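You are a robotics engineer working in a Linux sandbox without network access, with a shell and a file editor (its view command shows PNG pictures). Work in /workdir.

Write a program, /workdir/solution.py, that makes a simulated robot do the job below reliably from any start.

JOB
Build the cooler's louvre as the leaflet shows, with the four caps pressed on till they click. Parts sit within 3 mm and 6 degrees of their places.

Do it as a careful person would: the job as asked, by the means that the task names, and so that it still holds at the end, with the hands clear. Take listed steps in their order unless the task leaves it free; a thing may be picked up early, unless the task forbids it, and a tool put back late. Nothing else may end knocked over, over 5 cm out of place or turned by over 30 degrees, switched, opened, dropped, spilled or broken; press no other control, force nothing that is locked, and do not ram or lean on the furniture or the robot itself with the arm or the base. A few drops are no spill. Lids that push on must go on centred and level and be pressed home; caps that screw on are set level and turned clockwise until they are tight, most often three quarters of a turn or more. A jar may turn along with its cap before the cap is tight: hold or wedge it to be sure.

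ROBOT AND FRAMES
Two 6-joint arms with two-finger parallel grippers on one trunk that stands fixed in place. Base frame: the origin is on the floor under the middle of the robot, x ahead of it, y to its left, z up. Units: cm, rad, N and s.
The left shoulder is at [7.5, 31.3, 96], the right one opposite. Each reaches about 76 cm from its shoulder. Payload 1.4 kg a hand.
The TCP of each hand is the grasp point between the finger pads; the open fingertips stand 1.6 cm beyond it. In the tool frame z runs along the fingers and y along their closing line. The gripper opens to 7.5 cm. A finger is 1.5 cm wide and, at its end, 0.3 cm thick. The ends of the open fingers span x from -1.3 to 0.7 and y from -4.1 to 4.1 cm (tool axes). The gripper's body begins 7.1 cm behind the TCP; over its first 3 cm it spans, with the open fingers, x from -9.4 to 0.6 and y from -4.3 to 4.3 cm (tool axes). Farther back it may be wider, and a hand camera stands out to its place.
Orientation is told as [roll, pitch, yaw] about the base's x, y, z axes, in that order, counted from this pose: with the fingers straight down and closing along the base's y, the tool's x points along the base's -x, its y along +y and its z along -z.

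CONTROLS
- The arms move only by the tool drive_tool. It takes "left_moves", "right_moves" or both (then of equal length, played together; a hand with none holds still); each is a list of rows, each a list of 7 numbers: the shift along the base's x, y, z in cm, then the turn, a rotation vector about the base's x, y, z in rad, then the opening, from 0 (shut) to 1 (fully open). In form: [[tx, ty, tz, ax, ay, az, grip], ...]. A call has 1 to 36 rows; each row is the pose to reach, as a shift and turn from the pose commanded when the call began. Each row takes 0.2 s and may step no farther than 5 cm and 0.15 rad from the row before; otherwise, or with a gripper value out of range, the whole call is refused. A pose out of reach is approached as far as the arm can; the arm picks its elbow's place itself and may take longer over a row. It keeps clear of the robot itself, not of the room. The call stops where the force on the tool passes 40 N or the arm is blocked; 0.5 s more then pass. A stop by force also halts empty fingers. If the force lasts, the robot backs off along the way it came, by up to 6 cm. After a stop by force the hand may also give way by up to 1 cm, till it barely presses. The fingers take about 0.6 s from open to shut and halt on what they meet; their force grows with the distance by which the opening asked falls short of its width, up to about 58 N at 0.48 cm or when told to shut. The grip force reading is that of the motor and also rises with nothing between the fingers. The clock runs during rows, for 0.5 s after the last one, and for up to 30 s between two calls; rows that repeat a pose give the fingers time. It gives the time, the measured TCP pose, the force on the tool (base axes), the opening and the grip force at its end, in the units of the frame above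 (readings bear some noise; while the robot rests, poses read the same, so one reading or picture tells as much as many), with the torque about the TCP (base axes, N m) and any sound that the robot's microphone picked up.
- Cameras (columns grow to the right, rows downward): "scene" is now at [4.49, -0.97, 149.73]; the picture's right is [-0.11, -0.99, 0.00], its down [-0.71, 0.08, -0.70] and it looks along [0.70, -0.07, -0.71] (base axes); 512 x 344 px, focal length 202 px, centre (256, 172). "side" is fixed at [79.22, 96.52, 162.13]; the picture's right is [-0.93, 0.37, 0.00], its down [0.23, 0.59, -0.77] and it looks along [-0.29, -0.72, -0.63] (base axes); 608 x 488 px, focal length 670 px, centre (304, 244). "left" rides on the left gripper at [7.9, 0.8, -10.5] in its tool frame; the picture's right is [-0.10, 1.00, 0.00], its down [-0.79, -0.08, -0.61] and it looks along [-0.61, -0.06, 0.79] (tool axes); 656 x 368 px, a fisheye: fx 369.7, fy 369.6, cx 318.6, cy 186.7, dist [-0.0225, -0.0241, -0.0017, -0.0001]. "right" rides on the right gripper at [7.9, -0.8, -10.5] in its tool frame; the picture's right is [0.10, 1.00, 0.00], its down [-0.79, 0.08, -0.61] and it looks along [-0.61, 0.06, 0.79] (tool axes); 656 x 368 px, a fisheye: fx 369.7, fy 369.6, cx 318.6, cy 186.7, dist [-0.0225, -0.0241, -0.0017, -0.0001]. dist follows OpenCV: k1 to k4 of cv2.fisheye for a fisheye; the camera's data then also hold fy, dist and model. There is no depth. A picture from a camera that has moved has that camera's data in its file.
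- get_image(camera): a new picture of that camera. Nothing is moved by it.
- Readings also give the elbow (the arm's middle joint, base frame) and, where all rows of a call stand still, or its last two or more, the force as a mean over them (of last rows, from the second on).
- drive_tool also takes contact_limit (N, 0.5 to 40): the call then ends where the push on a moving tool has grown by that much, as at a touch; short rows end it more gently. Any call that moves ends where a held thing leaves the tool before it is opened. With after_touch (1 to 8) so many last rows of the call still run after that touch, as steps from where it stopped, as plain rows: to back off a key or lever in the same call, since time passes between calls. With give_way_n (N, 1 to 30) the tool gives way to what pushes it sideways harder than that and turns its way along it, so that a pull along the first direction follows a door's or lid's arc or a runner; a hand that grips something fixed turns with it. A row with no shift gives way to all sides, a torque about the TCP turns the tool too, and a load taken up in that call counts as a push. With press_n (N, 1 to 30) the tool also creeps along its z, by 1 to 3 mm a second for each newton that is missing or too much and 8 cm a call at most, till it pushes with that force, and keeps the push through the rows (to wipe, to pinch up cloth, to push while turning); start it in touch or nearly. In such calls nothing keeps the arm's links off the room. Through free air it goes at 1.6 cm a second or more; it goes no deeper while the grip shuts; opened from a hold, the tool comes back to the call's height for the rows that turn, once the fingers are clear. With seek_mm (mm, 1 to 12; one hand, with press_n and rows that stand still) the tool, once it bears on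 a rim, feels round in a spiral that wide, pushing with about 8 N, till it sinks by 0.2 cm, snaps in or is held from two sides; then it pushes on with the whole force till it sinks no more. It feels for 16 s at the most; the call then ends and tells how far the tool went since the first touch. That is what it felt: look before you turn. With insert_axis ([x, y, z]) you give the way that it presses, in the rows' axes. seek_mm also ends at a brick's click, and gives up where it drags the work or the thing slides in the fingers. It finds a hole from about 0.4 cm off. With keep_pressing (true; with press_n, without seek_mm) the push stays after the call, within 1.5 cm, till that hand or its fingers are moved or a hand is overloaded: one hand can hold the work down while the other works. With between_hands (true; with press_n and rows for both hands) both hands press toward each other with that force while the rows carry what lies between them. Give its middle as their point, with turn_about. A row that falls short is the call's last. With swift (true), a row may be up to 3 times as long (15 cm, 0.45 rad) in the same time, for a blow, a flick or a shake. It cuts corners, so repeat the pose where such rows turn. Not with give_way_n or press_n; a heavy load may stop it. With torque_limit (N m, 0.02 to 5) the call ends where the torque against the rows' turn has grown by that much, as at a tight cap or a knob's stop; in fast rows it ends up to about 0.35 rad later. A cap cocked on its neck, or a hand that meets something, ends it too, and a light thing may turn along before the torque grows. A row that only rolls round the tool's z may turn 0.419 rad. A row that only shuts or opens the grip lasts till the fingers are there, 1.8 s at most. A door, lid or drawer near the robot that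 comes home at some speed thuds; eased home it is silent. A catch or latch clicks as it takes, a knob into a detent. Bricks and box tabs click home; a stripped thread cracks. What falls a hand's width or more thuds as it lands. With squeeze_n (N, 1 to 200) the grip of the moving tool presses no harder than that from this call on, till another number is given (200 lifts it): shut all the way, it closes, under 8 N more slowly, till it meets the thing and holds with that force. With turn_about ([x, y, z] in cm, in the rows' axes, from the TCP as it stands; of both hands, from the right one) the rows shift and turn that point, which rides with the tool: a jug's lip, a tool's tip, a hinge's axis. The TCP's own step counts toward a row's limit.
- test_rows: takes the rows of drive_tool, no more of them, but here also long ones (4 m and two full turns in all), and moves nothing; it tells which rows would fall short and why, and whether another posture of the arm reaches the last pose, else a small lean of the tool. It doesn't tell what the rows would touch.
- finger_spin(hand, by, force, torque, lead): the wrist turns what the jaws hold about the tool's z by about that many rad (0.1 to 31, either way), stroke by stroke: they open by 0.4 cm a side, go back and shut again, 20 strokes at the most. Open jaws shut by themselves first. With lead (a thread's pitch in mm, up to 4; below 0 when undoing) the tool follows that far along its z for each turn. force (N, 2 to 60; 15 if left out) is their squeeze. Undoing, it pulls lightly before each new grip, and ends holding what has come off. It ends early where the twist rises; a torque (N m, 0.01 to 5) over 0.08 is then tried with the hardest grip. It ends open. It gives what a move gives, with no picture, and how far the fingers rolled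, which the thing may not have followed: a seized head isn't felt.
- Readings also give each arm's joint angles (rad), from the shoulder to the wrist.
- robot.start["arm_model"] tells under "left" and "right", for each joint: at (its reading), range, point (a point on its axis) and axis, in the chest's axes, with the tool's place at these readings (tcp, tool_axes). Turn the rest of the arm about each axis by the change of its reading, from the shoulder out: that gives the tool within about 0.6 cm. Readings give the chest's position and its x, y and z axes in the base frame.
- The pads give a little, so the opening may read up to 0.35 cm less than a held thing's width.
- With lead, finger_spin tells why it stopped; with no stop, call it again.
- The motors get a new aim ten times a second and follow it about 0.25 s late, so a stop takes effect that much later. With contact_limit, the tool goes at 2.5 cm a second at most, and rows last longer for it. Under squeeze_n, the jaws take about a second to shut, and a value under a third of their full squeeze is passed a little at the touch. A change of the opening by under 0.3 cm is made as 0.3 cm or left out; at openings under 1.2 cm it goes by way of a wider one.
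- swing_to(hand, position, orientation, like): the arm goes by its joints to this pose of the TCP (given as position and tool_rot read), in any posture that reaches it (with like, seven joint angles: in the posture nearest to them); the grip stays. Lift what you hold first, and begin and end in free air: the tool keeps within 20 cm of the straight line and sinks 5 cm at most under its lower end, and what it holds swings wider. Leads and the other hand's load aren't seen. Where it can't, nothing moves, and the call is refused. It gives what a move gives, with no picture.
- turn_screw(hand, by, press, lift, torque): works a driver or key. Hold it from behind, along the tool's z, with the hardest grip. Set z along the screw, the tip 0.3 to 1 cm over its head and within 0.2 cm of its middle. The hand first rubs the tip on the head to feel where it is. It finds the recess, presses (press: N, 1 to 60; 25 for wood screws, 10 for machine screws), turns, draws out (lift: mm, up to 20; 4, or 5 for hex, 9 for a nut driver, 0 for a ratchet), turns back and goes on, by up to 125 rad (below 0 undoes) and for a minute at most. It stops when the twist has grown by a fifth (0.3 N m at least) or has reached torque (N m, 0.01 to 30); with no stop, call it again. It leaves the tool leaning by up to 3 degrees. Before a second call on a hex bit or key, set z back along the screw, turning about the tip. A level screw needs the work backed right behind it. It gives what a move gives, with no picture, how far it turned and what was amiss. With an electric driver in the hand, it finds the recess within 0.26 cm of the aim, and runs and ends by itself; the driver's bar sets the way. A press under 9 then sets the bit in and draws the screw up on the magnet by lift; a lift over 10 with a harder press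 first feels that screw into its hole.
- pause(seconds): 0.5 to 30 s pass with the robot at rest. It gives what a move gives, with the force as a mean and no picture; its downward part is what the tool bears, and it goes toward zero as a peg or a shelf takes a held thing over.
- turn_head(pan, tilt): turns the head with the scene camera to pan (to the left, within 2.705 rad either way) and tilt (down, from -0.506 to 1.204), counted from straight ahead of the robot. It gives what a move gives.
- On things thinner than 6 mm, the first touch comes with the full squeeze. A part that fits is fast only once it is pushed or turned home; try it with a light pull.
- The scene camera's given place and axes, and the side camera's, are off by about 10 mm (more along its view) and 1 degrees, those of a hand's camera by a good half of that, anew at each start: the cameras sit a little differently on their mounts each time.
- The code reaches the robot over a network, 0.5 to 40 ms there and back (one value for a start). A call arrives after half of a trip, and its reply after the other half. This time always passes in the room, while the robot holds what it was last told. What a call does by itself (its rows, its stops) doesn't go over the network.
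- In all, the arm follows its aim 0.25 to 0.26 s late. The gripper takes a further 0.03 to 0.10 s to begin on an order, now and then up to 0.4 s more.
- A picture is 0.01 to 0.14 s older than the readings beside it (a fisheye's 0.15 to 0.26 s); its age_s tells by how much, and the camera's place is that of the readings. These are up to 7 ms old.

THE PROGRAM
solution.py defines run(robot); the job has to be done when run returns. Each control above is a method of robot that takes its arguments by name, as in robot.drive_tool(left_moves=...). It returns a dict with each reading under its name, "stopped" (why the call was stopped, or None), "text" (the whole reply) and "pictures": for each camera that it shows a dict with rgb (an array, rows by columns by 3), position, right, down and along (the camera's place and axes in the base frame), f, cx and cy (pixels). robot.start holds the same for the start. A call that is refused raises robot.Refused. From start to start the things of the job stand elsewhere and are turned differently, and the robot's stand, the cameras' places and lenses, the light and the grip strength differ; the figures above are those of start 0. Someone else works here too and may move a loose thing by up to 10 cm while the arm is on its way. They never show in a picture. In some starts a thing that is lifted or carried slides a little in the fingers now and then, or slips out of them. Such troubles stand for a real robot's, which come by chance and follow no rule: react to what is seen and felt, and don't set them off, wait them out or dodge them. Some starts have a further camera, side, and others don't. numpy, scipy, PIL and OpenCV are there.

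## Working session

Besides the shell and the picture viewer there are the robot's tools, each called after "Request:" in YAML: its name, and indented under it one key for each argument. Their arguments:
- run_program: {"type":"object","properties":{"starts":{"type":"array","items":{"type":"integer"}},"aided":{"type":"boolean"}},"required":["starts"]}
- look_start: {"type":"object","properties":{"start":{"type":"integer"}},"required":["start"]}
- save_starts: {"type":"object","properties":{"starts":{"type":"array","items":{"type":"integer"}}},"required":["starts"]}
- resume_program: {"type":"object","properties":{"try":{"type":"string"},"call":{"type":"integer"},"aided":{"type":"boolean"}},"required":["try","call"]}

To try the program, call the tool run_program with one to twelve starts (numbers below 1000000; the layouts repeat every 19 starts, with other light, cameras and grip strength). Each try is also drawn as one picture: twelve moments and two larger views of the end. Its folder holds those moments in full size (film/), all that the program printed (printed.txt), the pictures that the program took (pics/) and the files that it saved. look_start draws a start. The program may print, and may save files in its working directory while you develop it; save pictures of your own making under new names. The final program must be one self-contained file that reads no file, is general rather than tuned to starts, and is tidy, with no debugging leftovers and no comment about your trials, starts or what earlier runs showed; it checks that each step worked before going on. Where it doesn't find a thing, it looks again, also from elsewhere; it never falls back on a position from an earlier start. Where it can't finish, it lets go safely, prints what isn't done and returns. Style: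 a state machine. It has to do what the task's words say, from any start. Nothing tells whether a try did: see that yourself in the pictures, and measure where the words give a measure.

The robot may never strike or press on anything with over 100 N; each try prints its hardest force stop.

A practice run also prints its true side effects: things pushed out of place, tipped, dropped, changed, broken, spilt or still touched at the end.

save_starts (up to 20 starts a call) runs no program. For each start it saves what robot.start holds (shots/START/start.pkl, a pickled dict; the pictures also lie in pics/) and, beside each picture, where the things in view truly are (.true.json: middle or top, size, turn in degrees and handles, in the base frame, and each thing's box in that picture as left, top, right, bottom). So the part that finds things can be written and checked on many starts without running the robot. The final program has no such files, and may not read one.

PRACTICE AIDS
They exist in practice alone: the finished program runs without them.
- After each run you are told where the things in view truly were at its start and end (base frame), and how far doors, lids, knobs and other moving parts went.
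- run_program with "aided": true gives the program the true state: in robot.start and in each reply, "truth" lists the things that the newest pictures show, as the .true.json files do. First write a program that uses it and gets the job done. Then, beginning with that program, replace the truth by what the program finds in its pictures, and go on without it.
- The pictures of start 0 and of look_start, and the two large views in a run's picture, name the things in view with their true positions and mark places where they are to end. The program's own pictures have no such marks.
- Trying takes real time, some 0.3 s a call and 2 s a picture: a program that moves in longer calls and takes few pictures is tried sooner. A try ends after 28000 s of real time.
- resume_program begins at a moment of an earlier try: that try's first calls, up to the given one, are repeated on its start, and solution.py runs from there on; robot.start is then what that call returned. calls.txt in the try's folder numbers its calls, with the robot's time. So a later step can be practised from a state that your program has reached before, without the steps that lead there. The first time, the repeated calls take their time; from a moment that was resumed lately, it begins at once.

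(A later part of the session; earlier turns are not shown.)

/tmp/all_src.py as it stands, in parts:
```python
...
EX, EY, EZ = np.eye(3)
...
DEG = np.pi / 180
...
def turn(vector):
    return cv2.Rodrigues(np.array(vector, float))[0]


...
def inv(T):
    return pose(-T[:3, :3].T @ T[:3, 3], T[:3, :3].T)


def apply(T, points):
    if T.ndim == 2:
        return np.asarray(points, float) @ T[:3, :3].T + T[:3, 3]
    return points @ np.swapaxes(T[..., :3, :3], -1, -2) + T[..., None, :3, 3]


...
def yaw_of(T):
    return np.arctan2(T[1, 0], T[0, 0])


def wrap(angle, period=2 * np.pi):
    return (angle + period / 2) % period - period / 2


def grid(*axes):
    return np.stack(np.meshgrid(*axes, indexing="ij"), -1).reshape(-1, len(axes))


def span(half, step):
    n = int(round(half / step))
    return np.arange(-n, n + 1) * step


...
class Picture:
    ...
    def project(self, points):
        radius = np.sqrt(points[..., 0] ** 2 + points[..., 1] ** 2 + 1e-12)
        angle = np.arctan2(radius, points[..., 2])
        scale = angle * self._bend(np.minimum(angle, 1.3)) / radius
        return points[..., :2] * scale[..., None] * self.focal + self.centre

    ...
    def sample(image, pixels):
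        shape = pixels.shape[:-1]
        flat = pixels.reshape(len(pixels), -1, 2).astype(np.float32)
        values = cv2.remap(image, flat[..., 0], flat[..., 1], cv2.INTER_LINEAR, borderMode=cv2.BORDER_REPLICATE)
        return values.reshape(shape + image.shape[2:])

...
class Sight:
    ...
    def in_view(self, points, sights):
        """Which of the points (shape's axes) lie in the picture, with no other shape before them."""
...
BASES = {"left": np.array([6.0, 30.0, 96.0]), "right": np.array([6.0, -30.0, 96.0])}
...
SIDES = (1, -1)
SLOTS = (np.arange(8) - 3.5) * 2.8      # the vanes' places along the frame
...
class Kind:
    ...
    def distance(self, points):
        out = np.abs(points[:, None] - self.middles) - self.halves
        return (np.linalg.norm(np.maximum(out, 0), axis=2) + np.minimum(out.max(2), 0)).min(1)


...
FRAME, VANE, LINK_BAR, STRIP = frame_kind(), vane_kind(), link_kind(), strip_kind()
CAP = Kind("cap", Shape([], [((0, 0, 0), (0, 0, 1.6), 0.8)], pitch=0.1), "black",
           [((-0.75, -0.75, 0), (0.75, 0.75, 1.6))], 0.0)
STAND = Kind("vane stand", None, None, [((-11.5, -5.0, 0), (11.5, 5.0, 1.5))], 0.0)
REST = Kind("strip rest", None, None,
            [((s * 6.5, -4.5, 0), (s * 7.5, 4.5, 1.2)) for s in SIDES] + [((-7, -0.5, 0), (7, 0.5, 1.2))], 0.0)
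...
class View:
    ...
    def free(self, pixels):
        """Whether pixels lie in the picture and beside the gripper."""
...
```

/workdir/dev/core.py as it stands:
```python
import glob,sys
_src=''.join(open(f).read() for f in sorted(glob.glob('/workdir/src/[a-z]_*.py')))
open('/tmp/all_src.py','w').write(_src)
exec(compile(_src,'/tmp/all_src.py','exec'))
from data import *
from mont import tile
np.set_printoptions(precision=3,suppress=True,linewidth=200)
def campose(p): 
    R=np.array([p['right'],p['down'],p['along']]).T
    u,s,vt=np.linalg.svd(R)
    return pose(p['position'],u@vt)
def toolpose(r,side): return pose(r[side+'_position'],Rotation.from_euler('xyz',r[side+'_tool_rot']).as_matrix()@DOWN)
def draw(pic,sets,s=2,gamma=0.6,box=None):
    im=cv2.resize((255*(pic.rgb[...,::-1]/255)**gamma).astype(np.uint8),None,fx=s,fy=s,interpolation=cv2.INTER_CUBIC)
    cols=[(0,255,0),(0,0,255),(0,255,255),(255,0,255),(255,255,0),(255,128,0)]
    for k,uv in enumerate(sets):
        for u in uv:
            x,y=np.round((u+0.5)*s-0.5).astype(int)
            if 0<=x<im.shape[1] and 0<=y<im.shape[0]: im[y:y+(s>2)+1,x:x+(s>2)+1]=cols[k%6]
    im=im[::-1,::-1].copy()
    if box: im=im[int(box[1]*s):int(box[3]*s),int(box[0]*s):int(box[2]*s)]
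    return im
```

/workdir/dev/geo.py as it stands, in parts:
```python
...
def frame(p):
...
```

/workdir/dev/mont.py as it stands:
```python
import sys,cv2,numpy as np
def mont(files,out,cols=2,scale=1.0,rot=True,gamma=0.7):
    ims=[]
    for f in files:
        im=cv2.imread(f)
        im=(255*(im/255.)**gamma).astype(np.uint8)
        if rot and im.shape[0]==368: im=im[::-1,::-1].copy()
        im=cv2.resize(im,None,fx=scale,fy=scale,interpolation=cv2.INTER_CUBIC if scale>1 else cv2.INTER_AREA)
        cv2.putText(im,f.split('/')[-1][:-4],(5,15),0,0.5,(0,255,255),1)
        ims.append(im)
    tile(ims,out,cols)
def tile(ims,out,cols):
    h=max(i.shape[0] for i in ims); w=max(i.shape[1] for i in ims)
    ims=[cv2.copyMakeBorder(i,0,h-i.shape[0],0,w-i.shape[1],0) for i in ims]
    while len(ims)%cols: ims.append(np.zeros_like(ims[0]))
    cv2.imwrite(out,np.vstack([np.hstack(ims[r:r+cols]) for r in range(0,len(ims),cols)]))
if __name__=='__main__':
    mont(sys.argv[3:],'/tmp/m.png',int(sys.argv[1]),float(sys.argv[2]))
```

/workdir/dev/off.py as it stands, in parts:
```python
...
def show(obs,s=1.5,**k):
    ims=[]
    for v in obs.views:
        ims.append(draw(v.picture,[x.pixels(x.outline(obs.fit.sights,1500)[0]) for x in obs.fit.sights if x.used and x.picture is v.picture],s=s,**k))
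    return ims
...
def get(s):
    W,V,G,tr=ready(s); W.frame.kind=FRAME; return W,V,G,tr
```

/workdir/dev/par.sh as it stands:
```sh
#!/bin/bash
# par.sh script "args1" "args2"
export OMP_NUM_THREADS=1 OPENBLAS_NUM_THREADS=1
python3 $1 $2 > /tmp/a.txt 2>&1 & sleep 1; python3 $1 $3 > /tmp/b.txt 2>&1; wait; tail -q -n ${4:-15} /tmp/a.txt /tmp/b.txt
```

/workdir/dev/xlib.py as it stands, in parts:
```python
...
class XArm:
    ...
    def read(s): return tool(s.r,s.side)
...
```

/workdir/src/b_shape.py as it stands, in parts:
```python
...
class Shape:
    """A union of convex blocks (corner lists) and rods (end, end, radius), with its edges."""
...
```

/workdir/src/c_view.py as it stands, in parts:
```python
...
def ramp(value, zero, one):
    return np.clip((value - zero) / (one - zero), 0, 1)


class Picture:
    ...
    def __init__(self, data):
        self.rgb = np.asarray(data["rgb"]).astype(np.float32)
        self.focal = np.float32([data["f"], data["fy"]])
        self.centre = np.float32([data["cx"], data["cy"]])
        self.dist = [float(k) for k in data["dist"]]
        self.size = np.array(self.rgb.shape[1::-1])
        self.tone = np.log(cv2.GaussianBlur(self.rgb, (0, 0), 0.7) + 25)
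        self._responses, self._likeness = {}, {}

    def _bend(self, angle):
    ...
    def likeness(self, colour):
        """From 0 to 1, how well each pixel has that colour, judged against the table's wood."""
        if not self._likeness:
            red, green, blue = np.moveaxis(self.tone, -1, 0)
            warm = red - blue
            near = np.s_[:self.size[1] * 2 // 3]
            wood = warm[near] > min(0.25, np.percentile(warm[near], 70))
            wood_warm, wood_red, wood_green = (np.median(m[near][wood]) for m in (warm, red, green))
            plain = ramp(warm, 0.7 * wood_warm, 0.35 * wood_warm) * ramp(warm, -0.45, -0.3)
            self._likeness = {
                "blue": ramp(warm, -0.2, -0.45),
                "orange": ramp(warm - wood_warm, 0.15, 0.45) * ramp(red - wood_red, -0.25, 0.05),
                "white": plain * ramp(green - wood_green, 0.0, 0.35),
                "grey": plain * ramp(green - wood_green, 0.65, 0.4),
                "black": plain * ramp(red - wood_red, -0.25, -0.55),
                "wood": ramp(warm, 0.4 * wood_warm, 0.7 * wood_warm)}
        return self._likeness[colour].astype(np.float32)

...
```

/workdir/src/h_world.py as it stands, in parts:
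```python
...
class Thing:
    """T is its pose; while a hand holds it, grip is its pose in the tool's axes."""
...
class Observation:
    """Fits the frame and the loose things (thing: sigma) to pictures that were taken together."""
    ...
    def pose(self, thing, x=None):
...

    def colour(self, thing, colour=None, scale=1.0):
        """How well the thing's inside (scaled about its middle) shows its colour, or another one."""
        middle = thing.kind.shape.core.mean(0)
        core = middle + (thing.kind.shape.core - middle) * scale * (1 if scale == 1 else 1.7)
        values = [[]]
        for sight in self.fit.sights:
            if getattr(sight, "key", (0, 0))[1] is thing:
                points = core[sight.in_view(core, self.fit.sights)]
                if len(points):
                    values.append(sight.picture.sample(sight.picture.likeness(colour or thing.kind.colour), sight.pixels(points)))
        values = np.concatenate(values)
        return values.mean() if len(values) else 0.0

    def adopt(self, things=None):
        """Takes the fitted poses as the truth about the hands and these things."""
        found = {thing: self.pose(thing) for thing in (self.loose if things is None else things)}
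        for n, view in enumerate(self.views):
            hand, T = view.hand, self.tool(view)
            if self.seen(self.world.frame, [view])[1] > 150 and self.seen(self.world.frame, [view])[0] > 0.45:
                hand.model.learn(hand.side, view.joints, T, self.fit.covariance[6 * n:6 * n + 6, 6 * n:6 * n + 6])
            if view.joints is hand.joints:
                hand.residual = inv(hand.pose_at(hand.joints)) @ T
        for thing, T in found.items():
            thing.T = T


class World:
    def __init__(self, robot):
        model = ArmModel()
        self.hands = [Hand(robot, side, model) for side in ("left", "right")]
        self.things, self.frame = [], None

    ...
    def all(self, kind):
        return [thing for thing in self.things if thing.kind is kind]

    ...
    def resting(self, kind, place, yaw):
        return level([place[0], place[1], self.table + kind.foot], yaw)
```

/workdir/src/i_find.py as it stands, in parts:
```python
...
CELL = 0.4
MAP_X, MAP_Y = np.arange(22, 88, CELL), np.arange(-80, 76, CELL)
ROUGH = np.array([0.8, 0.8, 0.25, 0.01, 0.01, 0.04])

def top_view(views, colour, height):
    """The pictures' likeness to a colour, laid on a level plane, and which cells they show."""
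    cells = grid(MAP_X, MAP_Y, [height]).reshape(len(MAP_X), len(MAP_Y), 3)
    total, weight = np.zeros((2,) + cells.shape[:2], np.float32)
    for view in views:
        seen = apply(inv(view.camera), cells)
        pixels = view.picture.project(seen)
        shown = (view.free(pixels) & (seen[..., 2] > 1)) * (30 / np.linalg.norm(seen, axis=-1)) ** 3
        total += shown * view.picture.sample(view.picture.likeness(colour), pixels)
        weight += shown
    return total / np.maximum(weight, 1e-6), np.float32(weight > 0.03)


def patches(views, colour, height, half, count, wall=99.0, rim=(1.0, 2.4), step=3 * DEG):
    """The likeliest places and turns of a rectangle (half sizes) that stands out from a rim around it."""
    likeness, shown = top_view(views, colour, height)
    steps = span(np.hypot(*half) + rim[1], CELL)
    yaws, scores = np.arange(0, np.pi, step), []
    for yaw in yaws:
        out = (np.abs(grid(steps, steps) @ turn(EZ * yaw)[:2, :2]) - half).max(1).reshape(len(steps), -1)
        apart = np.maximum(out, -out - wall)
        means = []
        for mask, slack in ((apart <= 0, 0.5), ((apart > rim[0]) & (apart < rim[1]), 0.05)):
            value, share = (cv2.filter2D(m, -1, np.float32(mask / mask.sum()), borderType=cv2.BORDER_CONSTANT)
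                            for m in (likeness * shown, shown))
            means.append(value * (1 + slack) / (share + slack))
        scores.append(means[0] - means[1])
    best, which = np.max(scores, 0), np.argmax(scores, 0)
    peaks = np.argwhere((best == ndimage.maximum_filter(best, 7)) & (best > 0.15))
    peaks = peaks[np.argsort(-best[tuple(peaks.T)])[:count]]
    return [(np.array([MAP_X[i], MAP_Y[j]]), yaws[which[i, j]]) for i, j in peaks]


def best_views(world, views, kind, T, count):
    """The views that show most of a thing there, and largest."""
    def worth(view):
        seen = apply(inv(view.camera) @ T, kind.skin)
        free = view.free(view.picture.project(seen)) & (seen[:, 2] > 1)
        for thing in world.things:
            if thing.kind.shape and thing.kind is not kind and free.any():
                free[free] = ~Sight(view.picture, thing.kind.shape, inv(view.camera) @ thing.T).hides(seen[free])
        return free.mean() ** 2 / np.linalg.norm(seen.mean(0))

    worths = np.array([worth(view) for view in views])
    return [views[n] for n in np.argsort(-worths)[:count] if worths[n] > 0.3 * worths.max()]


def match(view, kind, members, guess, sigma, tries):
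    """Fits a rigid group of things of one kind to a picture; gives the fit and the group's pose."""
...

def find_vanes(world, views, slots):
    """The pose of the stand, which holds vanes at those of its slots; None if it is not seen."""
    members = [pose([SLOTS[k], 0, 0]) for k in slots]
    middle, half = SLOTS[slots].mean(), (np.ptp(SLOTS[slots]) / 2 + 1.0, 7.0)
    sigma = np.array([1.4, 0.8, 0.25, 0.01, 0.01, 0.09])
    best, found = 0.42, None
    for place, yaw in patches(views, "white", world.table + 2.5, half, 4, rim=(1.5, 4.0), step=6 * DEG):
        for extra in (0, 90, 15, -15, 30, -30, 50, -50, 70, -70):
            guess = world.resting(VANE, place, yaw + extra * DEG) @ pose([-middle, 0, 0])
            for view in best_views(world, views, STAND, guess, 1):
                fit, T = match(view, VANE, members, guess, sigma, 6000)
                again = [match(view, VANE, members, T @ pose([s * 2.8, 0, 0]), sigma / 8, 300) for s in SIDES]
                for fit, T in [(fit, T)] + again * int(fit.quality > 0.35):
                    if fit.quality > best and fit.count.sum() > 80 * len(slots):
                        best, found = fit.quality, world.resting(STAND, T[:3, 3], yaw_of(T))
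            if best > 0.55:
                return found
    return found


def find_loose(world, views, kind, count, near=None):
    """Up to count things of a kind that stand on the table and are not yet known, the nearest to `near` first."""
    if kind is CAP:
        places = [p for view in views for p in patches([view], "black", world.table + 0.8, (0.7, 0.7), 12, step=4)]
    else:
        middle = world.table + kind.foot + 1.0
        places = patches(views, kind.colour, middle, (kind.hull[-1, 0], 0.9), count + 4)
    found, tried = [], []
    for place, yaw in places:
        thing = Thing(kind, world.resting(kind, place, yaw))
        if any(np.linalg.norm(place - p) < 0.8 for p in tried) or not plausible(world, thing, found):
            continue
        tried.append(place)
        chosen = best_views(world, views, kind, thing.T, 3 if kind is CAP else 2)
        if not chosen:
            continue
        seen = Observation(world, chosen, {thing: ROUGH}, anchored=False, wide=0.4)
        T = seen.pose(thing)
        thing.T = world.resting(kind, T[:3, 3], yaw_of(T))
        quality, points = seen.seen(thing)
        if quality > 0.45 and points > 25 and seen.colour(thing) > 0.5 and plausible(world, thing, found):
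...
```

View /tmp/m.png

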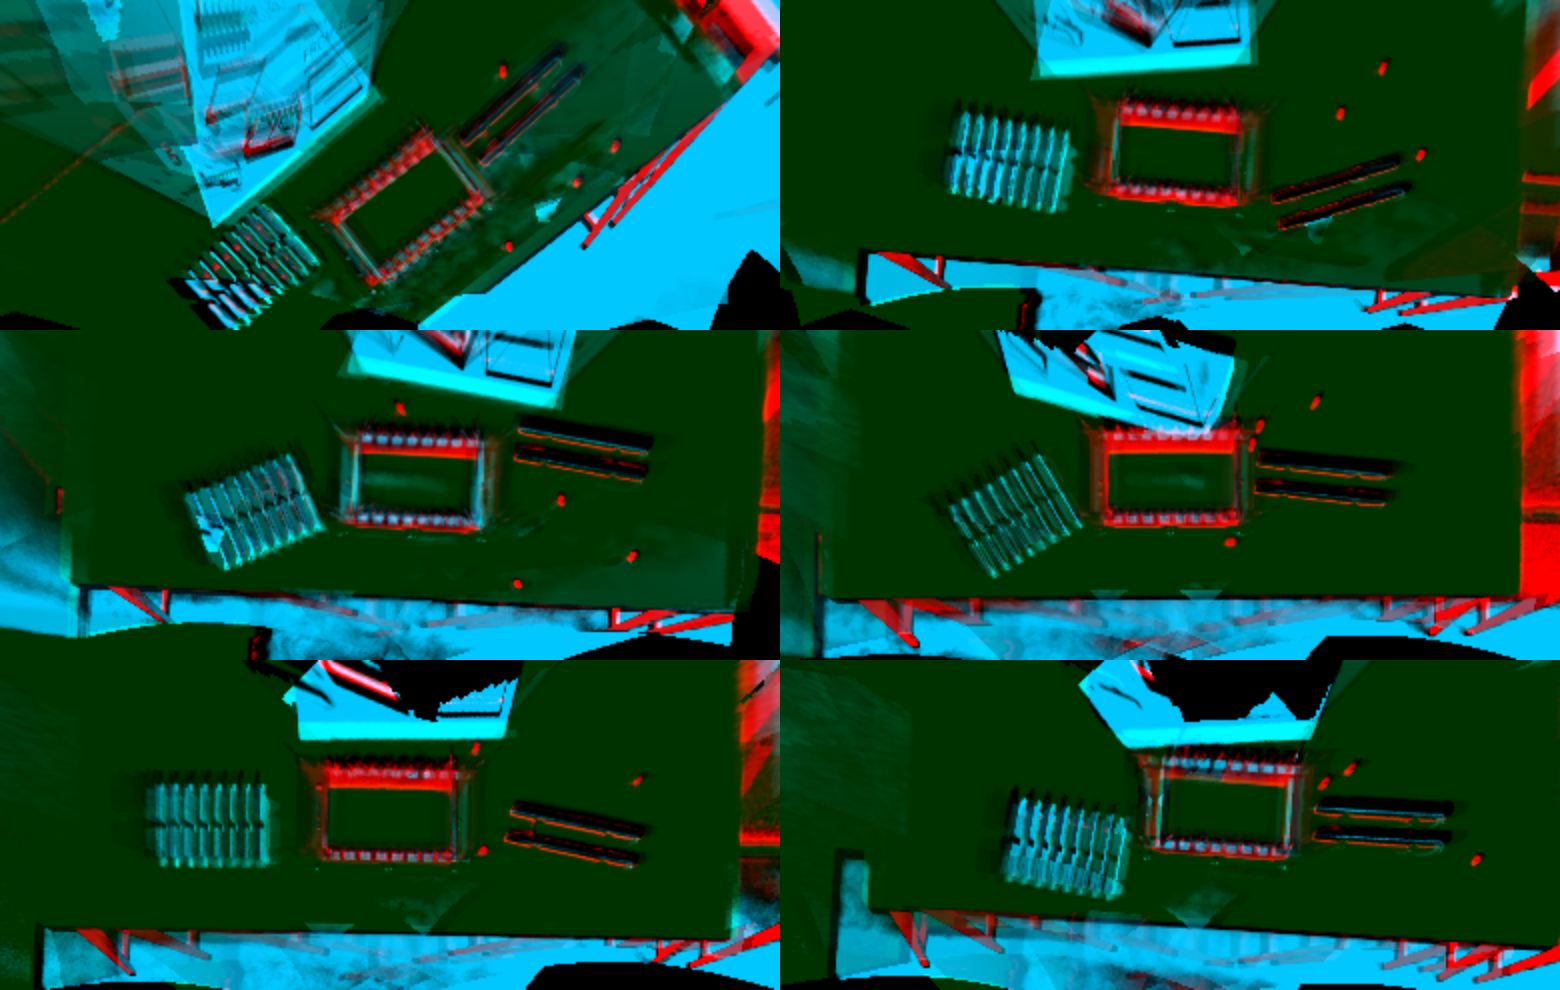

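```bash
cd /workdir && python3 - <<'E'
s=open('src/i_find.py').read()
a=s.index('def top_view'); b=s.index('def best_views')
s=s[:a]+'''def top_view(views, colour, height):
    """The pictures' likeness to a colour, laid on a level plane, and which cells they show."""
    cells = grid(MAP_X, MAP_Y, [height]).reshape(len(MAP_X), len(MAP_Y), 3)
    total, weight = np.zeros((2,) + cells.shape[:2], np.float32)
    for view in views:
        seen = apply(inv(view.camera), cells)
        pixels = view.picture.project(seen)
        shown = (view.free(pixels) & (seen[..., 2] > 1)) * (30 / np.linalg.norm(seen, axis=-1)) ** 3
        total += shown * view.picture.sample(view.picture.likeness(colour), pixels)
        weight += shown
    return total / np.maximum(weight, 1e-6), np.float32(weight > 0.03)


def on_map(image, points):
    cells = np.round((points[..., :2] - [MAP_X[0], MAP_Y[0]]) / CELL).astype(int)
    i, j = np.moveaxis(np.clip(cells, 0, np.array(image.shape) - 1), -1, 0)
    return image[i, j]


def mean_under(image, kernel):
    return cv2.filter2D(image, -1, np.float32(kernel / np.abs(kernel).sum()), borderType=cv2.BORDER_CONSTANT)


def peaks(score, size, step, count, least):
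    """The best places and turns by score(u, v), a map for a window whose cells lie at (u, v)."""
    steps, yaws = span(size, CELL), np.arange(0, np.pi, step)
    scores = [score(*(grid(steps, steps) @ turn(EZ * yaw)[:2, :2]).T.reshape(2, len(steps), -1)) for yaw in yaws]
    best, which = np.max(scores, 0), np.argmax(scores, 0)
    tops = np.argwhere((best == ndimage.maximum_filter(best, 7)) & (best > least))
    return [(np.array([MAP_X[i], MAP_Y[j]]), yaws[which[i, j]]) for i, j in tops[np.argsort(-best[tuple(tops.T)])[:count]]]


def patches(views, colour, height, half, count, wall=99.0, rim=(1.0, 2.4), step=3 * DEG, within=1):
    """The likeliest places and turns of a rectangle (half sizes) that stands out from a rim around it."""
    likeness, shown = top_view(views, colour, height)

    def score(u, v):
        out = np.maximum(np.abs(u) - half[0], np.abs(v) - half[1])
        apart = np.maximum(out, -out - wall)
        inner, outer = (mean_under(likeness * shown, mask) * (1 + slack) / (mean_under(shown, mask) + slack)
                        for mask, slack in ((1.0 * (apart <= 0), 0.5), (1.0 * (apart > rim[0]) * (apart < rim[1]), 0.05)))
        return (inner - outer) * within

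    return peaks(score, np.hypot(*half) + rim[1], step, count, 0.15)


class Bench:
    """Maps of the table top: how far each cell lies within its edge, and how high the leaflet stands there."""

    def __init__(self, world, views):
        def largest(mask):
            labels = ndimage.label(mask)[0]
            return labels == np.argmax(np.bincount(labels.ravel(), minlength=2)[1:]) + 1

        def rounded(mask, operation, size):
            disc = cv2.getStructuringElement(cv2.MORPH_ELLIPSE, (int(size / CELL) | 1,) * 2)
            return cv2.morphologyEx(np.uint8(mask), operation, disc) > 0

        wood = np.any([np.prod(top_view([view], "wood", world.table), 0) > 0.6 for view in views], 0)
        cells = grid(MAP_X, MAP_Y, [world.table]).reshape(len(MAP_X), len(MAP_Y), 3)
        local = apply(inv(world.frame.T), cells)
        jig = (np.abs(local[..., :2]) < [16, 11]).all(-1)
        top = largest(ndimage.binary_fill_holes(rounded(rounded(wood, cv2.MORPH_OPEN, 1.5) | jig, cv2.MORPH_CLOSE, 7)))
        self.inside = ndimage.distance_transform_edt(top) * CELL
        behind = local[..., 1] * np.sign(world.frame.T[0, 1]) > 10
        white, shown = top_view(views, "white", world.table)
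        card = rounded(rounded(white * shown > 0.5, cv2.MORPH_CLOSE, 3) & behind & ~top, cv2.MORPH_OPEN, 5)
        card = largest(card & (np.abs(local[..., 0]) < 45))
        self.leaflet = (ndimage.distance_transform_edt(~card) - ndimage.distance_transform_edt(card)) * CELL

    def off_leaflet(self, points, table):
        """About the distance of points from the leaflet, which leans away from its foot."""
        return on_map(self.leaflet, points) + 0.3 * (points[..., 2] - table)


'''+s[b:]
a=s.index('def find_vanes')
s=s[:a]+'''def find_vanes(world, views, slots):
    """The pose of the stand, which holds vanes at those of its slots; None if it is not seen."""
    members = [pose([SLOTS[k], 0, 0]) for k in slots]
    middle, half = SLOTS[slots].mean(), np.ptp(SLOTS[slots]) / 2 + 1.4
    white = np.prod(top_view(views, "white", world.table + 3.2), 0)

    def stripes(u, v):
        window = (np.abs(u) < half) * (np.abs(v) < 6.6)
        waves = (mean_under(white, window * f(2 * np.pi * u / 2.8)) for f in (np.cos, np.sin))
        return np.hypot(*waves) * (world.bench.leaflet > 3)

    def fitted(view, guess, scale):
        fit, T = match(view, VANE, members, guess, scale * np.array([1.0, 0.8, 0.25, 0.01, 0.01, 0.05]), int(3000 * scale))
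        return fit.match.sum() / len(slots) * (fit.count.sum() > 80 * len(slots)), T

    for place, yaw in peaks(stripes, np.hypot(half, 6.6), 3 * DEG, 5, 0.02):
        guess = world.resting(VANE, place, yaw) @ pose([-middle, 0, 0])
        for view in best_views(world, views, STAND, guess, 2):
            quality, T = fitted(view, guess, 1.0)
            while quality > 0.35:
                beside = max((fitted(view, T @ pose([s * 2.8, 0, 0]), 0.15) for s in SIDES), key=lambda found: found[0])
                if beside[0] <= quality:
                    break
                quality, T = beside
            if quality > 0.55:
                return world.resting(STAND, T[:3, 3], yaw_of(T))
    return None


def find_loose(world, views, kind, count, near=None):
    """Up to count things of a kind that stand on the table and are not yet known, the nearest to `near` first."""
    within = world.bench.inside > 0.5
    if kind is CAP:
        places = [p for view in views for p in patches([view], "black", world.table + 0.8, (0.7, 0.7), 12, step=4, within=within)]
    else:
        places = patches(views, kind.colour, world.table + kind.foot + 1.0, (kind.hull[-1, 0], 0.9), count + 4, within=within)
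    found, tried = {}, []
    for place, yaw in places:
        thing = Thing(kind, world.resting(kind, place, yaw))
        if any(np.linalg.norm(place - p) < 0.8 for p in tried) or not plausible(world, thing, list(found)):
            continue
        tried.append(place)
        chosen = best_views(world, views, kind, thing.T, 3 if kind is CAP else 2)
        if not chosen:
            continue
        seen = Observation(world, chosen, {thing: ROUGH}, anchored=False, wide=0.4)
        T = seen.pose(thing)
        thing.T = world.resting(kind, T[:3, 3], yaw_of(T))
        if seen.shows(thing) and plausible(world, thing, list(found)):
            found[thing] = seen.seen(thing)[0]
            thing.note = (round(found[thing], 2), len(chosen), round(seen.colour(thing), 2), round(seen.colour(thing, 1.8), 2))
    return sorted(found, key=lambda t: -found[t] if near is None else np.linalg.norm(t.T[:2, 3] - near[:2]))[:count]


def plausible(world, thing, others):
    """Whether a thing would be within the arms' range and in nothing else."""
    middle = apply(thing.T, thing.kind.hull.mean(0)[None])
    if min(np.linalg.norm(middle[0, :2] - base[:2]) for base in BASES.values()) > 80:
        return False
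    return all(other.kind.distance(apply(inv(other.T), middle))[0] > 0.35
               for other in world.things + others if other.kind is not REST)


'''
open('src/i_find.py','w').write(s)
s=open('src/h_world.py').read()
a=s.index('    def colour'); b=s.index('    def adopt')
s=s[:a]+'''    def colour(self, thing, halo=0.0):
        """How well the thing's inside shows its colour; with halo, a ring of that radius about its middle."""
        values = [[]]
        for sight in self.fit.sights:
            if getattr(sight, "key", (0, 0))[1] is thing:
                points = sight.shape.core
                if halo:
                    middle = points.mean(0)
                    points = Shape.circle(middle, inv(sight.T)[:3, 3] - middle, halo, np.arange(24) * np.pi / 12)[0]
                points = points[sight.in_view(points, self.fit.sights)]
                if len(points):
                    values.append(sight.picture.sample(sight.picture.likeness(thing.kind.colour), sight.pixels(points)))
        values = np.concatenate(values)
        return values.mean() if len(values) else 0.0

    def shows(self, thing):
        """Whether the thing is plainly there where it was fitted."""
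        quality, points = self.seen(thing)
        contrast = self.colour(thing) - (self.colour(thing, 1.8) if thing.kind is CAP else 0)
        return quality > 0.45 and points > 25 and contrast > 0.45

'''+s[b:]
s=s.replace("self.things, self.frame = [], None","self.things, self.frame, self.bench = [], None, None")
open('src/h_world.py','w').write(s)
s=open('src/b_shape.py').read().replace('_circle','circle'); open('src/b_shape.py','w').write(s)
E
cat > dev/t11.py <<'E'
from off import *
import time
for a in sys.argv[1:]:
    s=int(a); W,V,G,tr=get(s); t1=time.time()
    W.bench=Bench(W,V)
    def err(T,name): return round(float(min(np.linalg.norm((G@T)[:2,3]-x['centre'][:2]) for x in tr[name])),1)
    st=find_vanes(W,V,list(range(8))); t2=time.time(); txt=f'{s} stand '
    if st is not None:
        c=np.mean([x['centre'] for x in tr['vane']],0); txt+=f"{np.linalg.norm((G@st)[:2,3]-c[:2]):.1f} {wrap(yaw_of(G@st)-tr['vane'][0]['yaw']*DEG,np.pi)/DEG:.1f}"
        W.things+=[Thing(STAND,st)]+[Thing(VANE,st@pose([x,0,0.6])) for x in SLOTS]
    for kind,n,name in((STRIP,2,'keeper strip'),(LINK_BAR,1,'link bar'),(CAP,6,'press cap')):
        f=find_loose(W,V,kind,n); W.things+=f
        txt+=f' | {name[:1]} '+' '.join(f'{err(x.T,name)}'+(':'+'/'.join(f'{v:g}' for v in np.round(x.note,2)) if kind is CAP and (err(x.T,name)>1.5 or x.note[0]<.6) else '') for x in f)
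    print(txt,np.round([t2-t1,time.time()-t2]),flush=True)
    im=np.dstack([np.clip(W.bench.inside*30,0,150),(W.bench.leaflet<0)*200,0*W.bench.inside]).astype(np.uint8)
    for x in W.things:
        for p in apply(x.T,x.kind.skin): cv2.circle(im,(int((p[1]-MAP_Y[0])/CELL),int((p[0]-MAP_X[0])/CELL)),1,(0,0,255),-1)
    cv2.imwrite(f'/tmp/b{s:02d}.png',im[::-1,::-1])
E
cd dev; time ./par.sh t11.py "23 24 26 29 36 0 1 2 3 4 5 6" "7 8 9 10 11 12 13 14 15 16 17 18"; python3 -c "
from mont import *; import glob
tile([cv2.imread(f) for f in sorted(glob.glob('/tmp/b[0-9][0-9].png'))],'/tmp/m.png',4)"
```

```text
23 stand 0.2 -0.7 | k 0.5 0.4 | l 0.2 | p 0.2 0.2 0.3 37.5:0.61/3/1/0.47 0.2 9.5:0.59/3/0.88/0.06 [1. 7.]
24 stand 0.2 0.2 | k 0.2 0.1 | l 0.3 | p 0.1 0.1 0.0 15.5:0.66/3/0.85/0.13 0.2 10.3:0.59/3/0.65/0.07 [ 1. 11.]
26 stand 0.3 -0.3 | k 0.2 0.2 | l 0.1 | p 0.1 0.4 0.4:0.54/3/0.71/0 24.8:0.49/3/0.94/0.4 33.3:0.47/2/0.93/0.4 [1. 6.]
29 stand 0.5 -0.4 | k 0.2 0.4 | l 0.1 | p 0.1 12.1:0.67/3/0.63/0.09 0.1 0.0 15.9:0.62/3/0.49/0.01 0.1:0.51/2/0.73/0 [1. 7.]
36 stand 0.4 0.9 | k 0.1 0.1 | l 0.2 | p 0.1 0.1 0.4 0.2 22.2:0.61/3/0.95/0.1 13.4:0.58/3/0.62/0.13 [1. 7.]
0 stand 0.3 0.1 | k 0.2 0.3 | l 0.2 | p 5.7:0.78/1/0.8/0 0.1 0.2 0.1 0.1 46.8:0.51/2/0.96/0.48 [1. 5.]
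1 stand 0.7 0.3 | k 0.2 0.2 | l 0.2 | p 0.1 0.2 0.2 0.0 66.6:0.61/1/0.86/0.02 13.6:0.5/3/0.84/0.01 [1. 6.]
2 stand 0.1 0.1 | k 0.4 0.4 | l 0.3 | p 0.2 0.1 0.2 0.0 11.1:0.6/3/0.61/0.02 45.1:0.55/2/1/0.54 [2. 7.]
3 stand 0.1 0.2 | k 0.4 0.4 | l 0.1 | p 0.1 0.4 0.1 0.1:0.59/3/0.84/0 [2. 8.]
4 stand 0.3 -0.7 | k 0.6 0.5 | l 0.3 | p 0.2 0.1 0.1 0.3 5.5:0.52/3/0.78/0.02 39.2:0.48/2/0.97/0.4 [1. 7.]
5 stand 0.2 0.5 | k 0.2 0.2 | l 0.0 | p 0.1 0.1 10.3:0.62/3/0.53/0.08 12.1:0.61/3/0.63/0.14 0.1:0.57/3/0.62/0 0.3:0.56/3/0.79/0 [1. 8.]
6 stand 0.2 -0.0 | k 0.1 0.3 | l 0.0 | p 0.0 0.1 0.2 0.1 25.3:0.54/3/0.96/0.46 [1. 6.]
7 stand 0.1 -0.3 | k 0.3 0.2 | l 0.1 | p 24.4:0.63/3/0.99/0.09 0.1 0.4:0.55/3/0.67/0 [1. 8.]
8 stand 0.2 -0.3 | k 0.1 0.1 | l 0.3 | p 0.2 0.1 0.1 0.1 [1. 6.]
9 stand 0.4 -0.2 | k 0.2 0.1 | l 0.1 | p 0.1 0.2 0.0 28.8:0.58/3/0.85/0.31 0.2:0.55/3/0.57/0 17.1:0.54/3/0.48/0.01 [1. 6.]
10 stand 0.3 -0.3 | k 1.1 0.6 | l 0.3 | p 0.3 0.3 0.3 16.2:0.59/3/0.83/0.01 27.8:0.47/1/0.98/0.3 [1. 9.]
11 stand 0.6 0.4 | k 0.4 0.3 | l 0.1 | p 0.1 6.0:0.58/3/0.95/0.04 0.0:0.57/3/0.76/0 0.2:0.56/3/0.64/0 0.1:0.55/3/0.61/0 9.6:0.5/3/0.94/0.04 [1. 7.]
12 stand 0.4 -0.1 | k 0.1 0.3 | l 0.2 | p 6.1:0.79/3/0.97/0.06 17.6:0.67/3/0.56/0.07 12.3:0.67/3/0.97/0.04 0.3 0.1 0.8:0.59/3/0.71/0 [1. 8.]
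13 stand 0.4 0.5 | k 0.2 0.2 | l 0.1 | p 0.1 20.8:0.66/3/0.54/0.03 15.6:0.65/3/0.59/0.05 0.0 0.1 0.6:0.52/3/0.46/0 [1. 7.]
14 stand  | k 0.2 0.2 | l 0.1 | p 0.0 0.0 0.4:0.59/3/0.55/0 11.2:0.51/3/1/0.07 25.2:0.5/3/0.96/0.5 0.0:0.48/3/0.83/0 [13.  5.]
15 stand 0.1 -0.1 | k 0.5 0.2 | l 0.2 | p 0.1 0.1 0.3 0.7:0.58/3/0.75/0 9.5:0.56/2/0.74/0.06 [2. 6.]
16 stand 0.8 0.3 | k 0.1 0.1 | l 0.2 | p 0.1 0.2 0.2 0.1 44.4:0.47/2/0.95/0.43 [1. 6.]
17 stand 0.7 0.7 | k 0.2 0.1 | l 0.2 | p 0.2 10.7:0.77/3/0.81/0.05 0.2 0.3 16.4:0.63/3/0.93/0.11 0.2 [1. 9.]
18 stand 0.2 -0.5 | k 0.7 0.5 | l 0.1 | p 5.2:0.74/3/1/0.02 0.1 10.6:0.71/3/0.88/0.04 0.1 0.6:0.57/3/0.57/0.03 [1. 8.]
real	2m36.936s
user	4m47.493s
sys	0m3.515s
```

View /tmp/m.png

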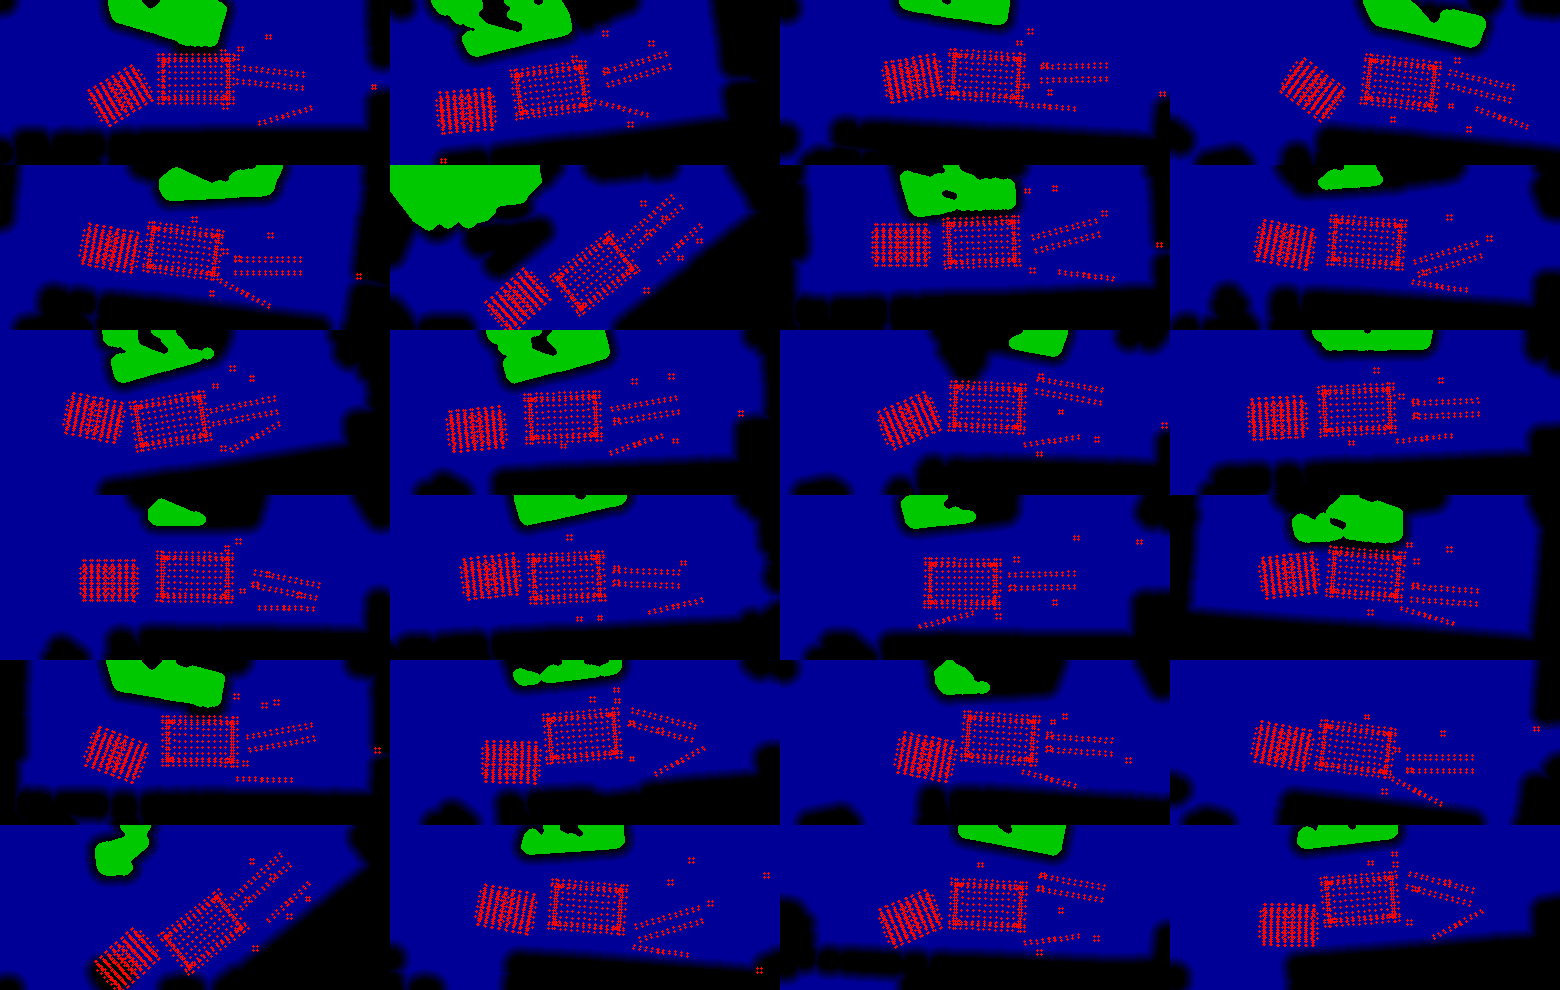

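```bash
cd /workdir/dev && cat > t13.py <<'E'
from off import *
ims=[]
for a in sys.argv[1:]:
    s=int(a); W,V,G,tr=get(s)
    W.bench=Bench(W,V)
    def err(T,name): return round(float(min(np.linalg.norm((G@T)[:2,3]-x['centre'][:2]) for x in tr[name])),1)
    for kind,n,name in((STRIP,2,'keeper strip'),(LINK_BAR,1,'link bar'),(CAP,6,'press cap')):
        f=find_loose(W,V,kind,n); W.things+=f
    for x in f:
        if err(x.T,name)>1.5 or x.note[0]<.55:
            row=[]
            for v in best_views(W,V,CAP,x.T,3):
                c=v.picture.project(apply(inv(v.camera)@x.T,[[0,0,.8]]))[0]
                im=cv2.getRectSubPix((255*(v.picture.rgb[...,::-1]/255)**.6).astype(np.uint8),(64,64),tuple(map(float,c)))
                im=cv2.resize(im,None,fx=2,fy=2,interpolation=cv2.INTER_CUBIC)[::-1,::-1].copy(); cv2.circle(im,(64,64),1,(0,255,0),-1); row.append(im)
            im=np.hstack(row); cv2.putText(im,f'{s} {err(x.T,name)} {apply(inv(W.frame.T),x.T[:3,3])[:2].round(1)}',(2,12),0,.45,(0,255,255),1); ims.append(im)
tile(ims,'/tmp/m.png',4)
E
OMP_NUM_THREADS=1 python3 t13.py 23 24 29 36 12 18 26
```

```text
(no output)
```

View /tmp/m.png

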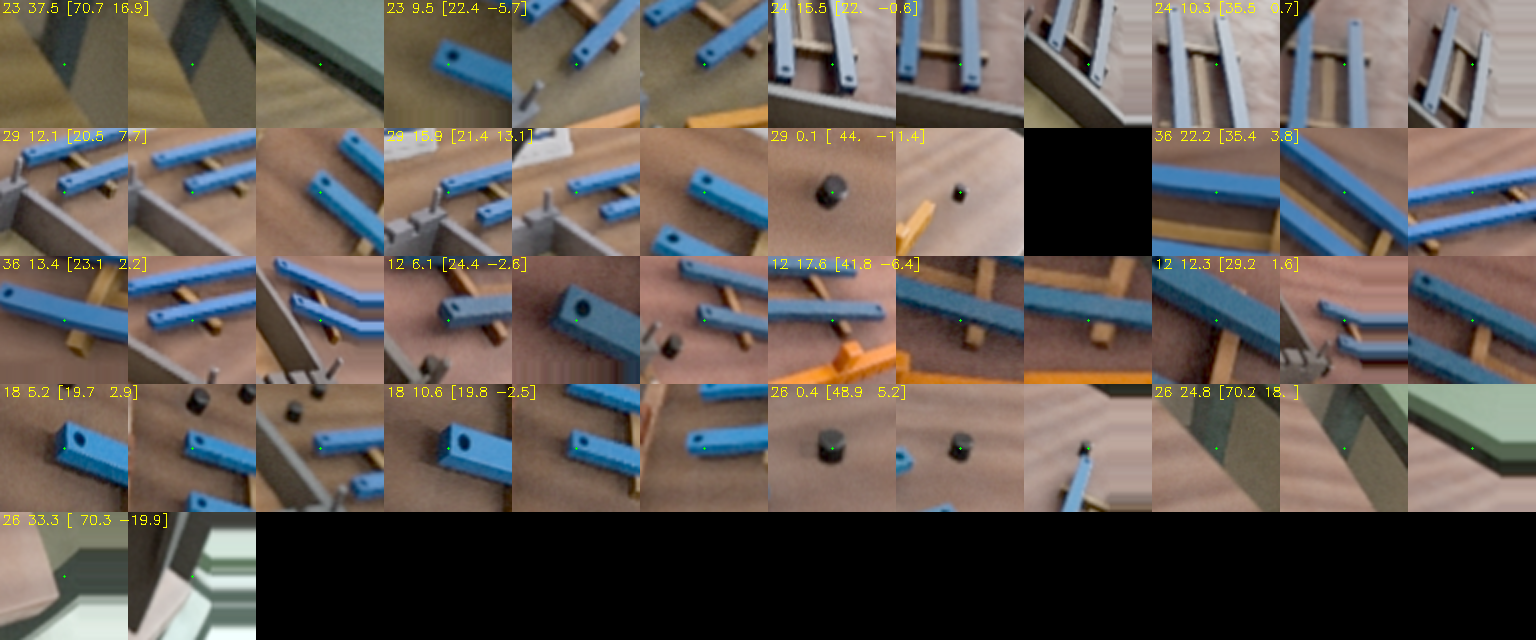

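```bash
cd /workdir && python3 - <<'E'
s=open('src/i_find.py').read()
a=s.index('        wood = np.any'); b=s.index('    def off_leaflet')
s=s[:a]+'''        wood, white = (np.prod(top_view(views, colour, world.table), 0) for colour in ("wood", "white"))
        cells = grid(MAP_X, MAP_Y, [world.table]).reshape(len(MAP_X), len(MAP_Y), 3)
        along, across, _ = np.moveaxis(apply(inv(world.frame.T), cells), -1, 0)
        behind = (across * np.sign(world.frame.T[0, 1]) > 10) & (np.abs(along) < 45)
        card = largest(rounded(rounded(white > 0.5, cv2.MORPH_CLOSE, 3) & behind, cv2.MORPH_OPEN, 5))
        card = rounded(card, cv2.MORPH_CLOSE, 15)
        self.leaflet = (ndimage.distance_transform_edt(~card) - ndimage.distance_transform_edt(card)) * CELL
        jig = (np.abs(along) < 16) & (np.abs(across) < 11)
        top = rounded(rounded(wood > 0.4, cv2.MORPH_OPEN, 1.5) | jig | card, cv2.MORPH_CLOSE, 7)
        self.inside = ndimage.distance_transform_edt(largest(ndimage.binary_fill_holes(top))) * CELL

'''+s[b:]
s=s.replace("within = world.bench.inside > 0.5","within = (world.bench.inside > 0.8) & (world.bench.leaflet > -0.5)")
a=s.index('def plausible')
s=s[:a]+'''def plausible(world, thing, others):
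    """Whether a thing would be within the arms' range and in nothing else."""
    middle = thing.kind.hull.mean(0)
    if min(np.linalg.norm(thing.T[:2, 3] - base[:2]) for base in BASES.values()) > 80:
        return False
    spine = apply(thing.T, middle * np.array([[1, 1, 1], [1, 1, 1.8]]))
    return all(other.kind.distance(apply(inv(other.T), spine)).min() > 0.45
               for other in world.things + others if other.kind is not REST)


'''
open('src/i_find.py','w').write(s)
s=open('src/h_world.py').read()
s=s.replace('''        contrast = self.colour(thing) - (self.colour(thing, 1.8) if thing.kind is CAP else 0)
        return quality > 0.45 and points > 25 and contrast > 0.45
''','''        contrast = self.colour(thing) - (2.5 * self.colour(thing, 1.8) if thing.kind is CAP else 0)
        return quality > 0.45 and points > 25 and contrast > 0.4
''')
open('src/h_world.py','w').write(s)
s=open('src/c_view.py').read()
s=s.replace('''            self._likeness = {
                "blue": ramp(warm, -0.2, -0.45),''','''            blueness = ramp(warm, -0.2, -0.45)
            self._likeness = {
                "blue": blueness,''')
s=s.replace('''"black": plain * ramp(red - wood_red, -0.25, -0.55),''','''"black": plain * ramp(red - wood_red, -0.25, -0.55) * (1 - cv2.dilate(blueness, np.ones((5, 5)))),''')
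open('src/c_view.py','w').write(s)
E
cd dev; time ./par.sh t11.py "23 24 26 29 36 0 1 2 3 4 5 6" "7 8 9 10 11 12 13 14 15 16 17 18"; python3 -c "
from mont import *; import glob
tile([cv2.resize(cv2.imread(f),None,fx=.75,fy=.75) for f in sorted(glob.glob('/tmp/b[0-9][0-9].png'))],'/tmp/m.png',4)"
```

```text
23 stand 0.2 -0.7 | k 0.5 0.4 | l 0.2 | p 0.2 0.2 0.3 0.2 [1. 6.]
24 stand 0.2 0.2 | k 0.2 0.1 | l 0.3 | p 0.1 0.1 54.8:0.71/1/0.82/0.11 0.0 0.2 [1. 7.]
26 stand 0.3 -0.3 | k 0.2 0.2 | l 0.1 | p 0.1 0.4 0.2:0.51/3/0.69/0 [1. 6.]
29 stand 0.5 -0.4 | k 0.2 0.4 | l 0.1 | p 0.1 0.1 0.0 0.1:0.51/2/0.73/0 [1. 6.]
36 stand 0.4 0.9 | k 0.1 0.1 | l 0.2 | p 0.1 0.1 0.4 0.2 [1. 6.]
0 stand 0.3 0.1 | k 0.2 0.3 | l 0.2 | p 5.7:0.78/1/0.8/0 0.1 0.1 0.2 0.1 [1. 4.]
1 stand 0.7 0.3 | k 0.2 0.2 | l 0.2 | p 0.1 0.2 0.2 0.0 66.6:0.61/1/0.86/0.02 [1. 5.]
2 stand 0.1 0.1 | k 0.4 0.4 | l 0.3 | p 0.2 0.2 0.1 0.0 [1. 5.]
3 stand 0.1 0.2 | k 0.4 0.4 | l 0.1 | p 0.1 0.4 0.1 0.1:0.59/3/0.84/0 [1. 5.]
4 stand 0.3 -0.7 | k 0.6 0.5 | l 0.3 | p 0.2 0.1 0.1 0.3 [1. 6.]
5 stand 0.2 0.5 | k 0.2 0.2 | l 0.0 | p 0.1 0.1 0.1:0.57/3/0.62/0 0.3:0.56/3/0.79/0 [1. 4.]
6 stand 0.2 -0.0 | k 0.1 0.3 | l 0.0 | p 0.0 0.1 0.1 0.2 [1. 6.]
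7 stand 0.1 -0.3 | k 0.3 0.2 | l 0.1 | p 0.1 0.4:0.55/3/0.6/0 [1. 6.]
8 stand 0.2 -0.3 | k 0.1 0.1 | l 0.3 | p 0.2 0.1 0.1 0.1 [1. 6.]
9 stand 0.4 -0.2 | k 0.2 0.1 | l 0.1 | p 0.1 0.2 0.0 0.2:0.55/3/0.57/0 [1. 6.]
10 stand 0.3 -0.3 | k 1.1 0.6 | l 0.3 | p 0.3 0.5 0.3 0.3 27.4:0.46/2/0.99/0.21 [1. 7.]
11 stand 0.6 0.4 | k 0.4 0.3 | l 0.1 | p 0.1 0.0:0.57/3/0.76/0 0.2:0.56/3/0.64/0 0.1:0.55/3/0.61/0 [1. 6.]
12 stand 0.4 -0.1 | k 0.1 0.3 | l 0.2 | p 0.3 0.1 0.8:0.59/3/0.71/0 0.3:0.54/3/0.53/0 [1. 5.]
13 stand 0.4 0.5 | k 0.2 0.2 | l 0.1 | p 0.1 0.1 0.0 [1. 5.]
14 stand  | k 0.2 0.2 | l 0.1 | p 0.0 0.0 0.4:0.59/3/0.55/0 0.0:0.48/3/0.83/0 [12.  5.]
15 stand 0.1 -0.1 | k 0.5 0.2 | l 0.2 | p 0.1 0.1 0.3 0.7:0.58/3/0.75/0 [2. 6.]
16 stand 0.8 0.3 | k 0.1 0.1 | l 0.2 | p 0.1 0.2 0.2 0.1 [1. 5.]
17 stand 0.7 0.7 | k 0.2 0.1 | l 0.2 | p 0.2 0.2 0.3 0.2 [1. 6.]
18 stand 0.2 -0.5 | k 0.7 0.5 | l 0.1 | p 0.4 0.1 0.1 0.6:0.57/3/0.57/0.03 [1. 6.]
real	1m38.132s
user	2m59.422s
sys	0m1.095s
```

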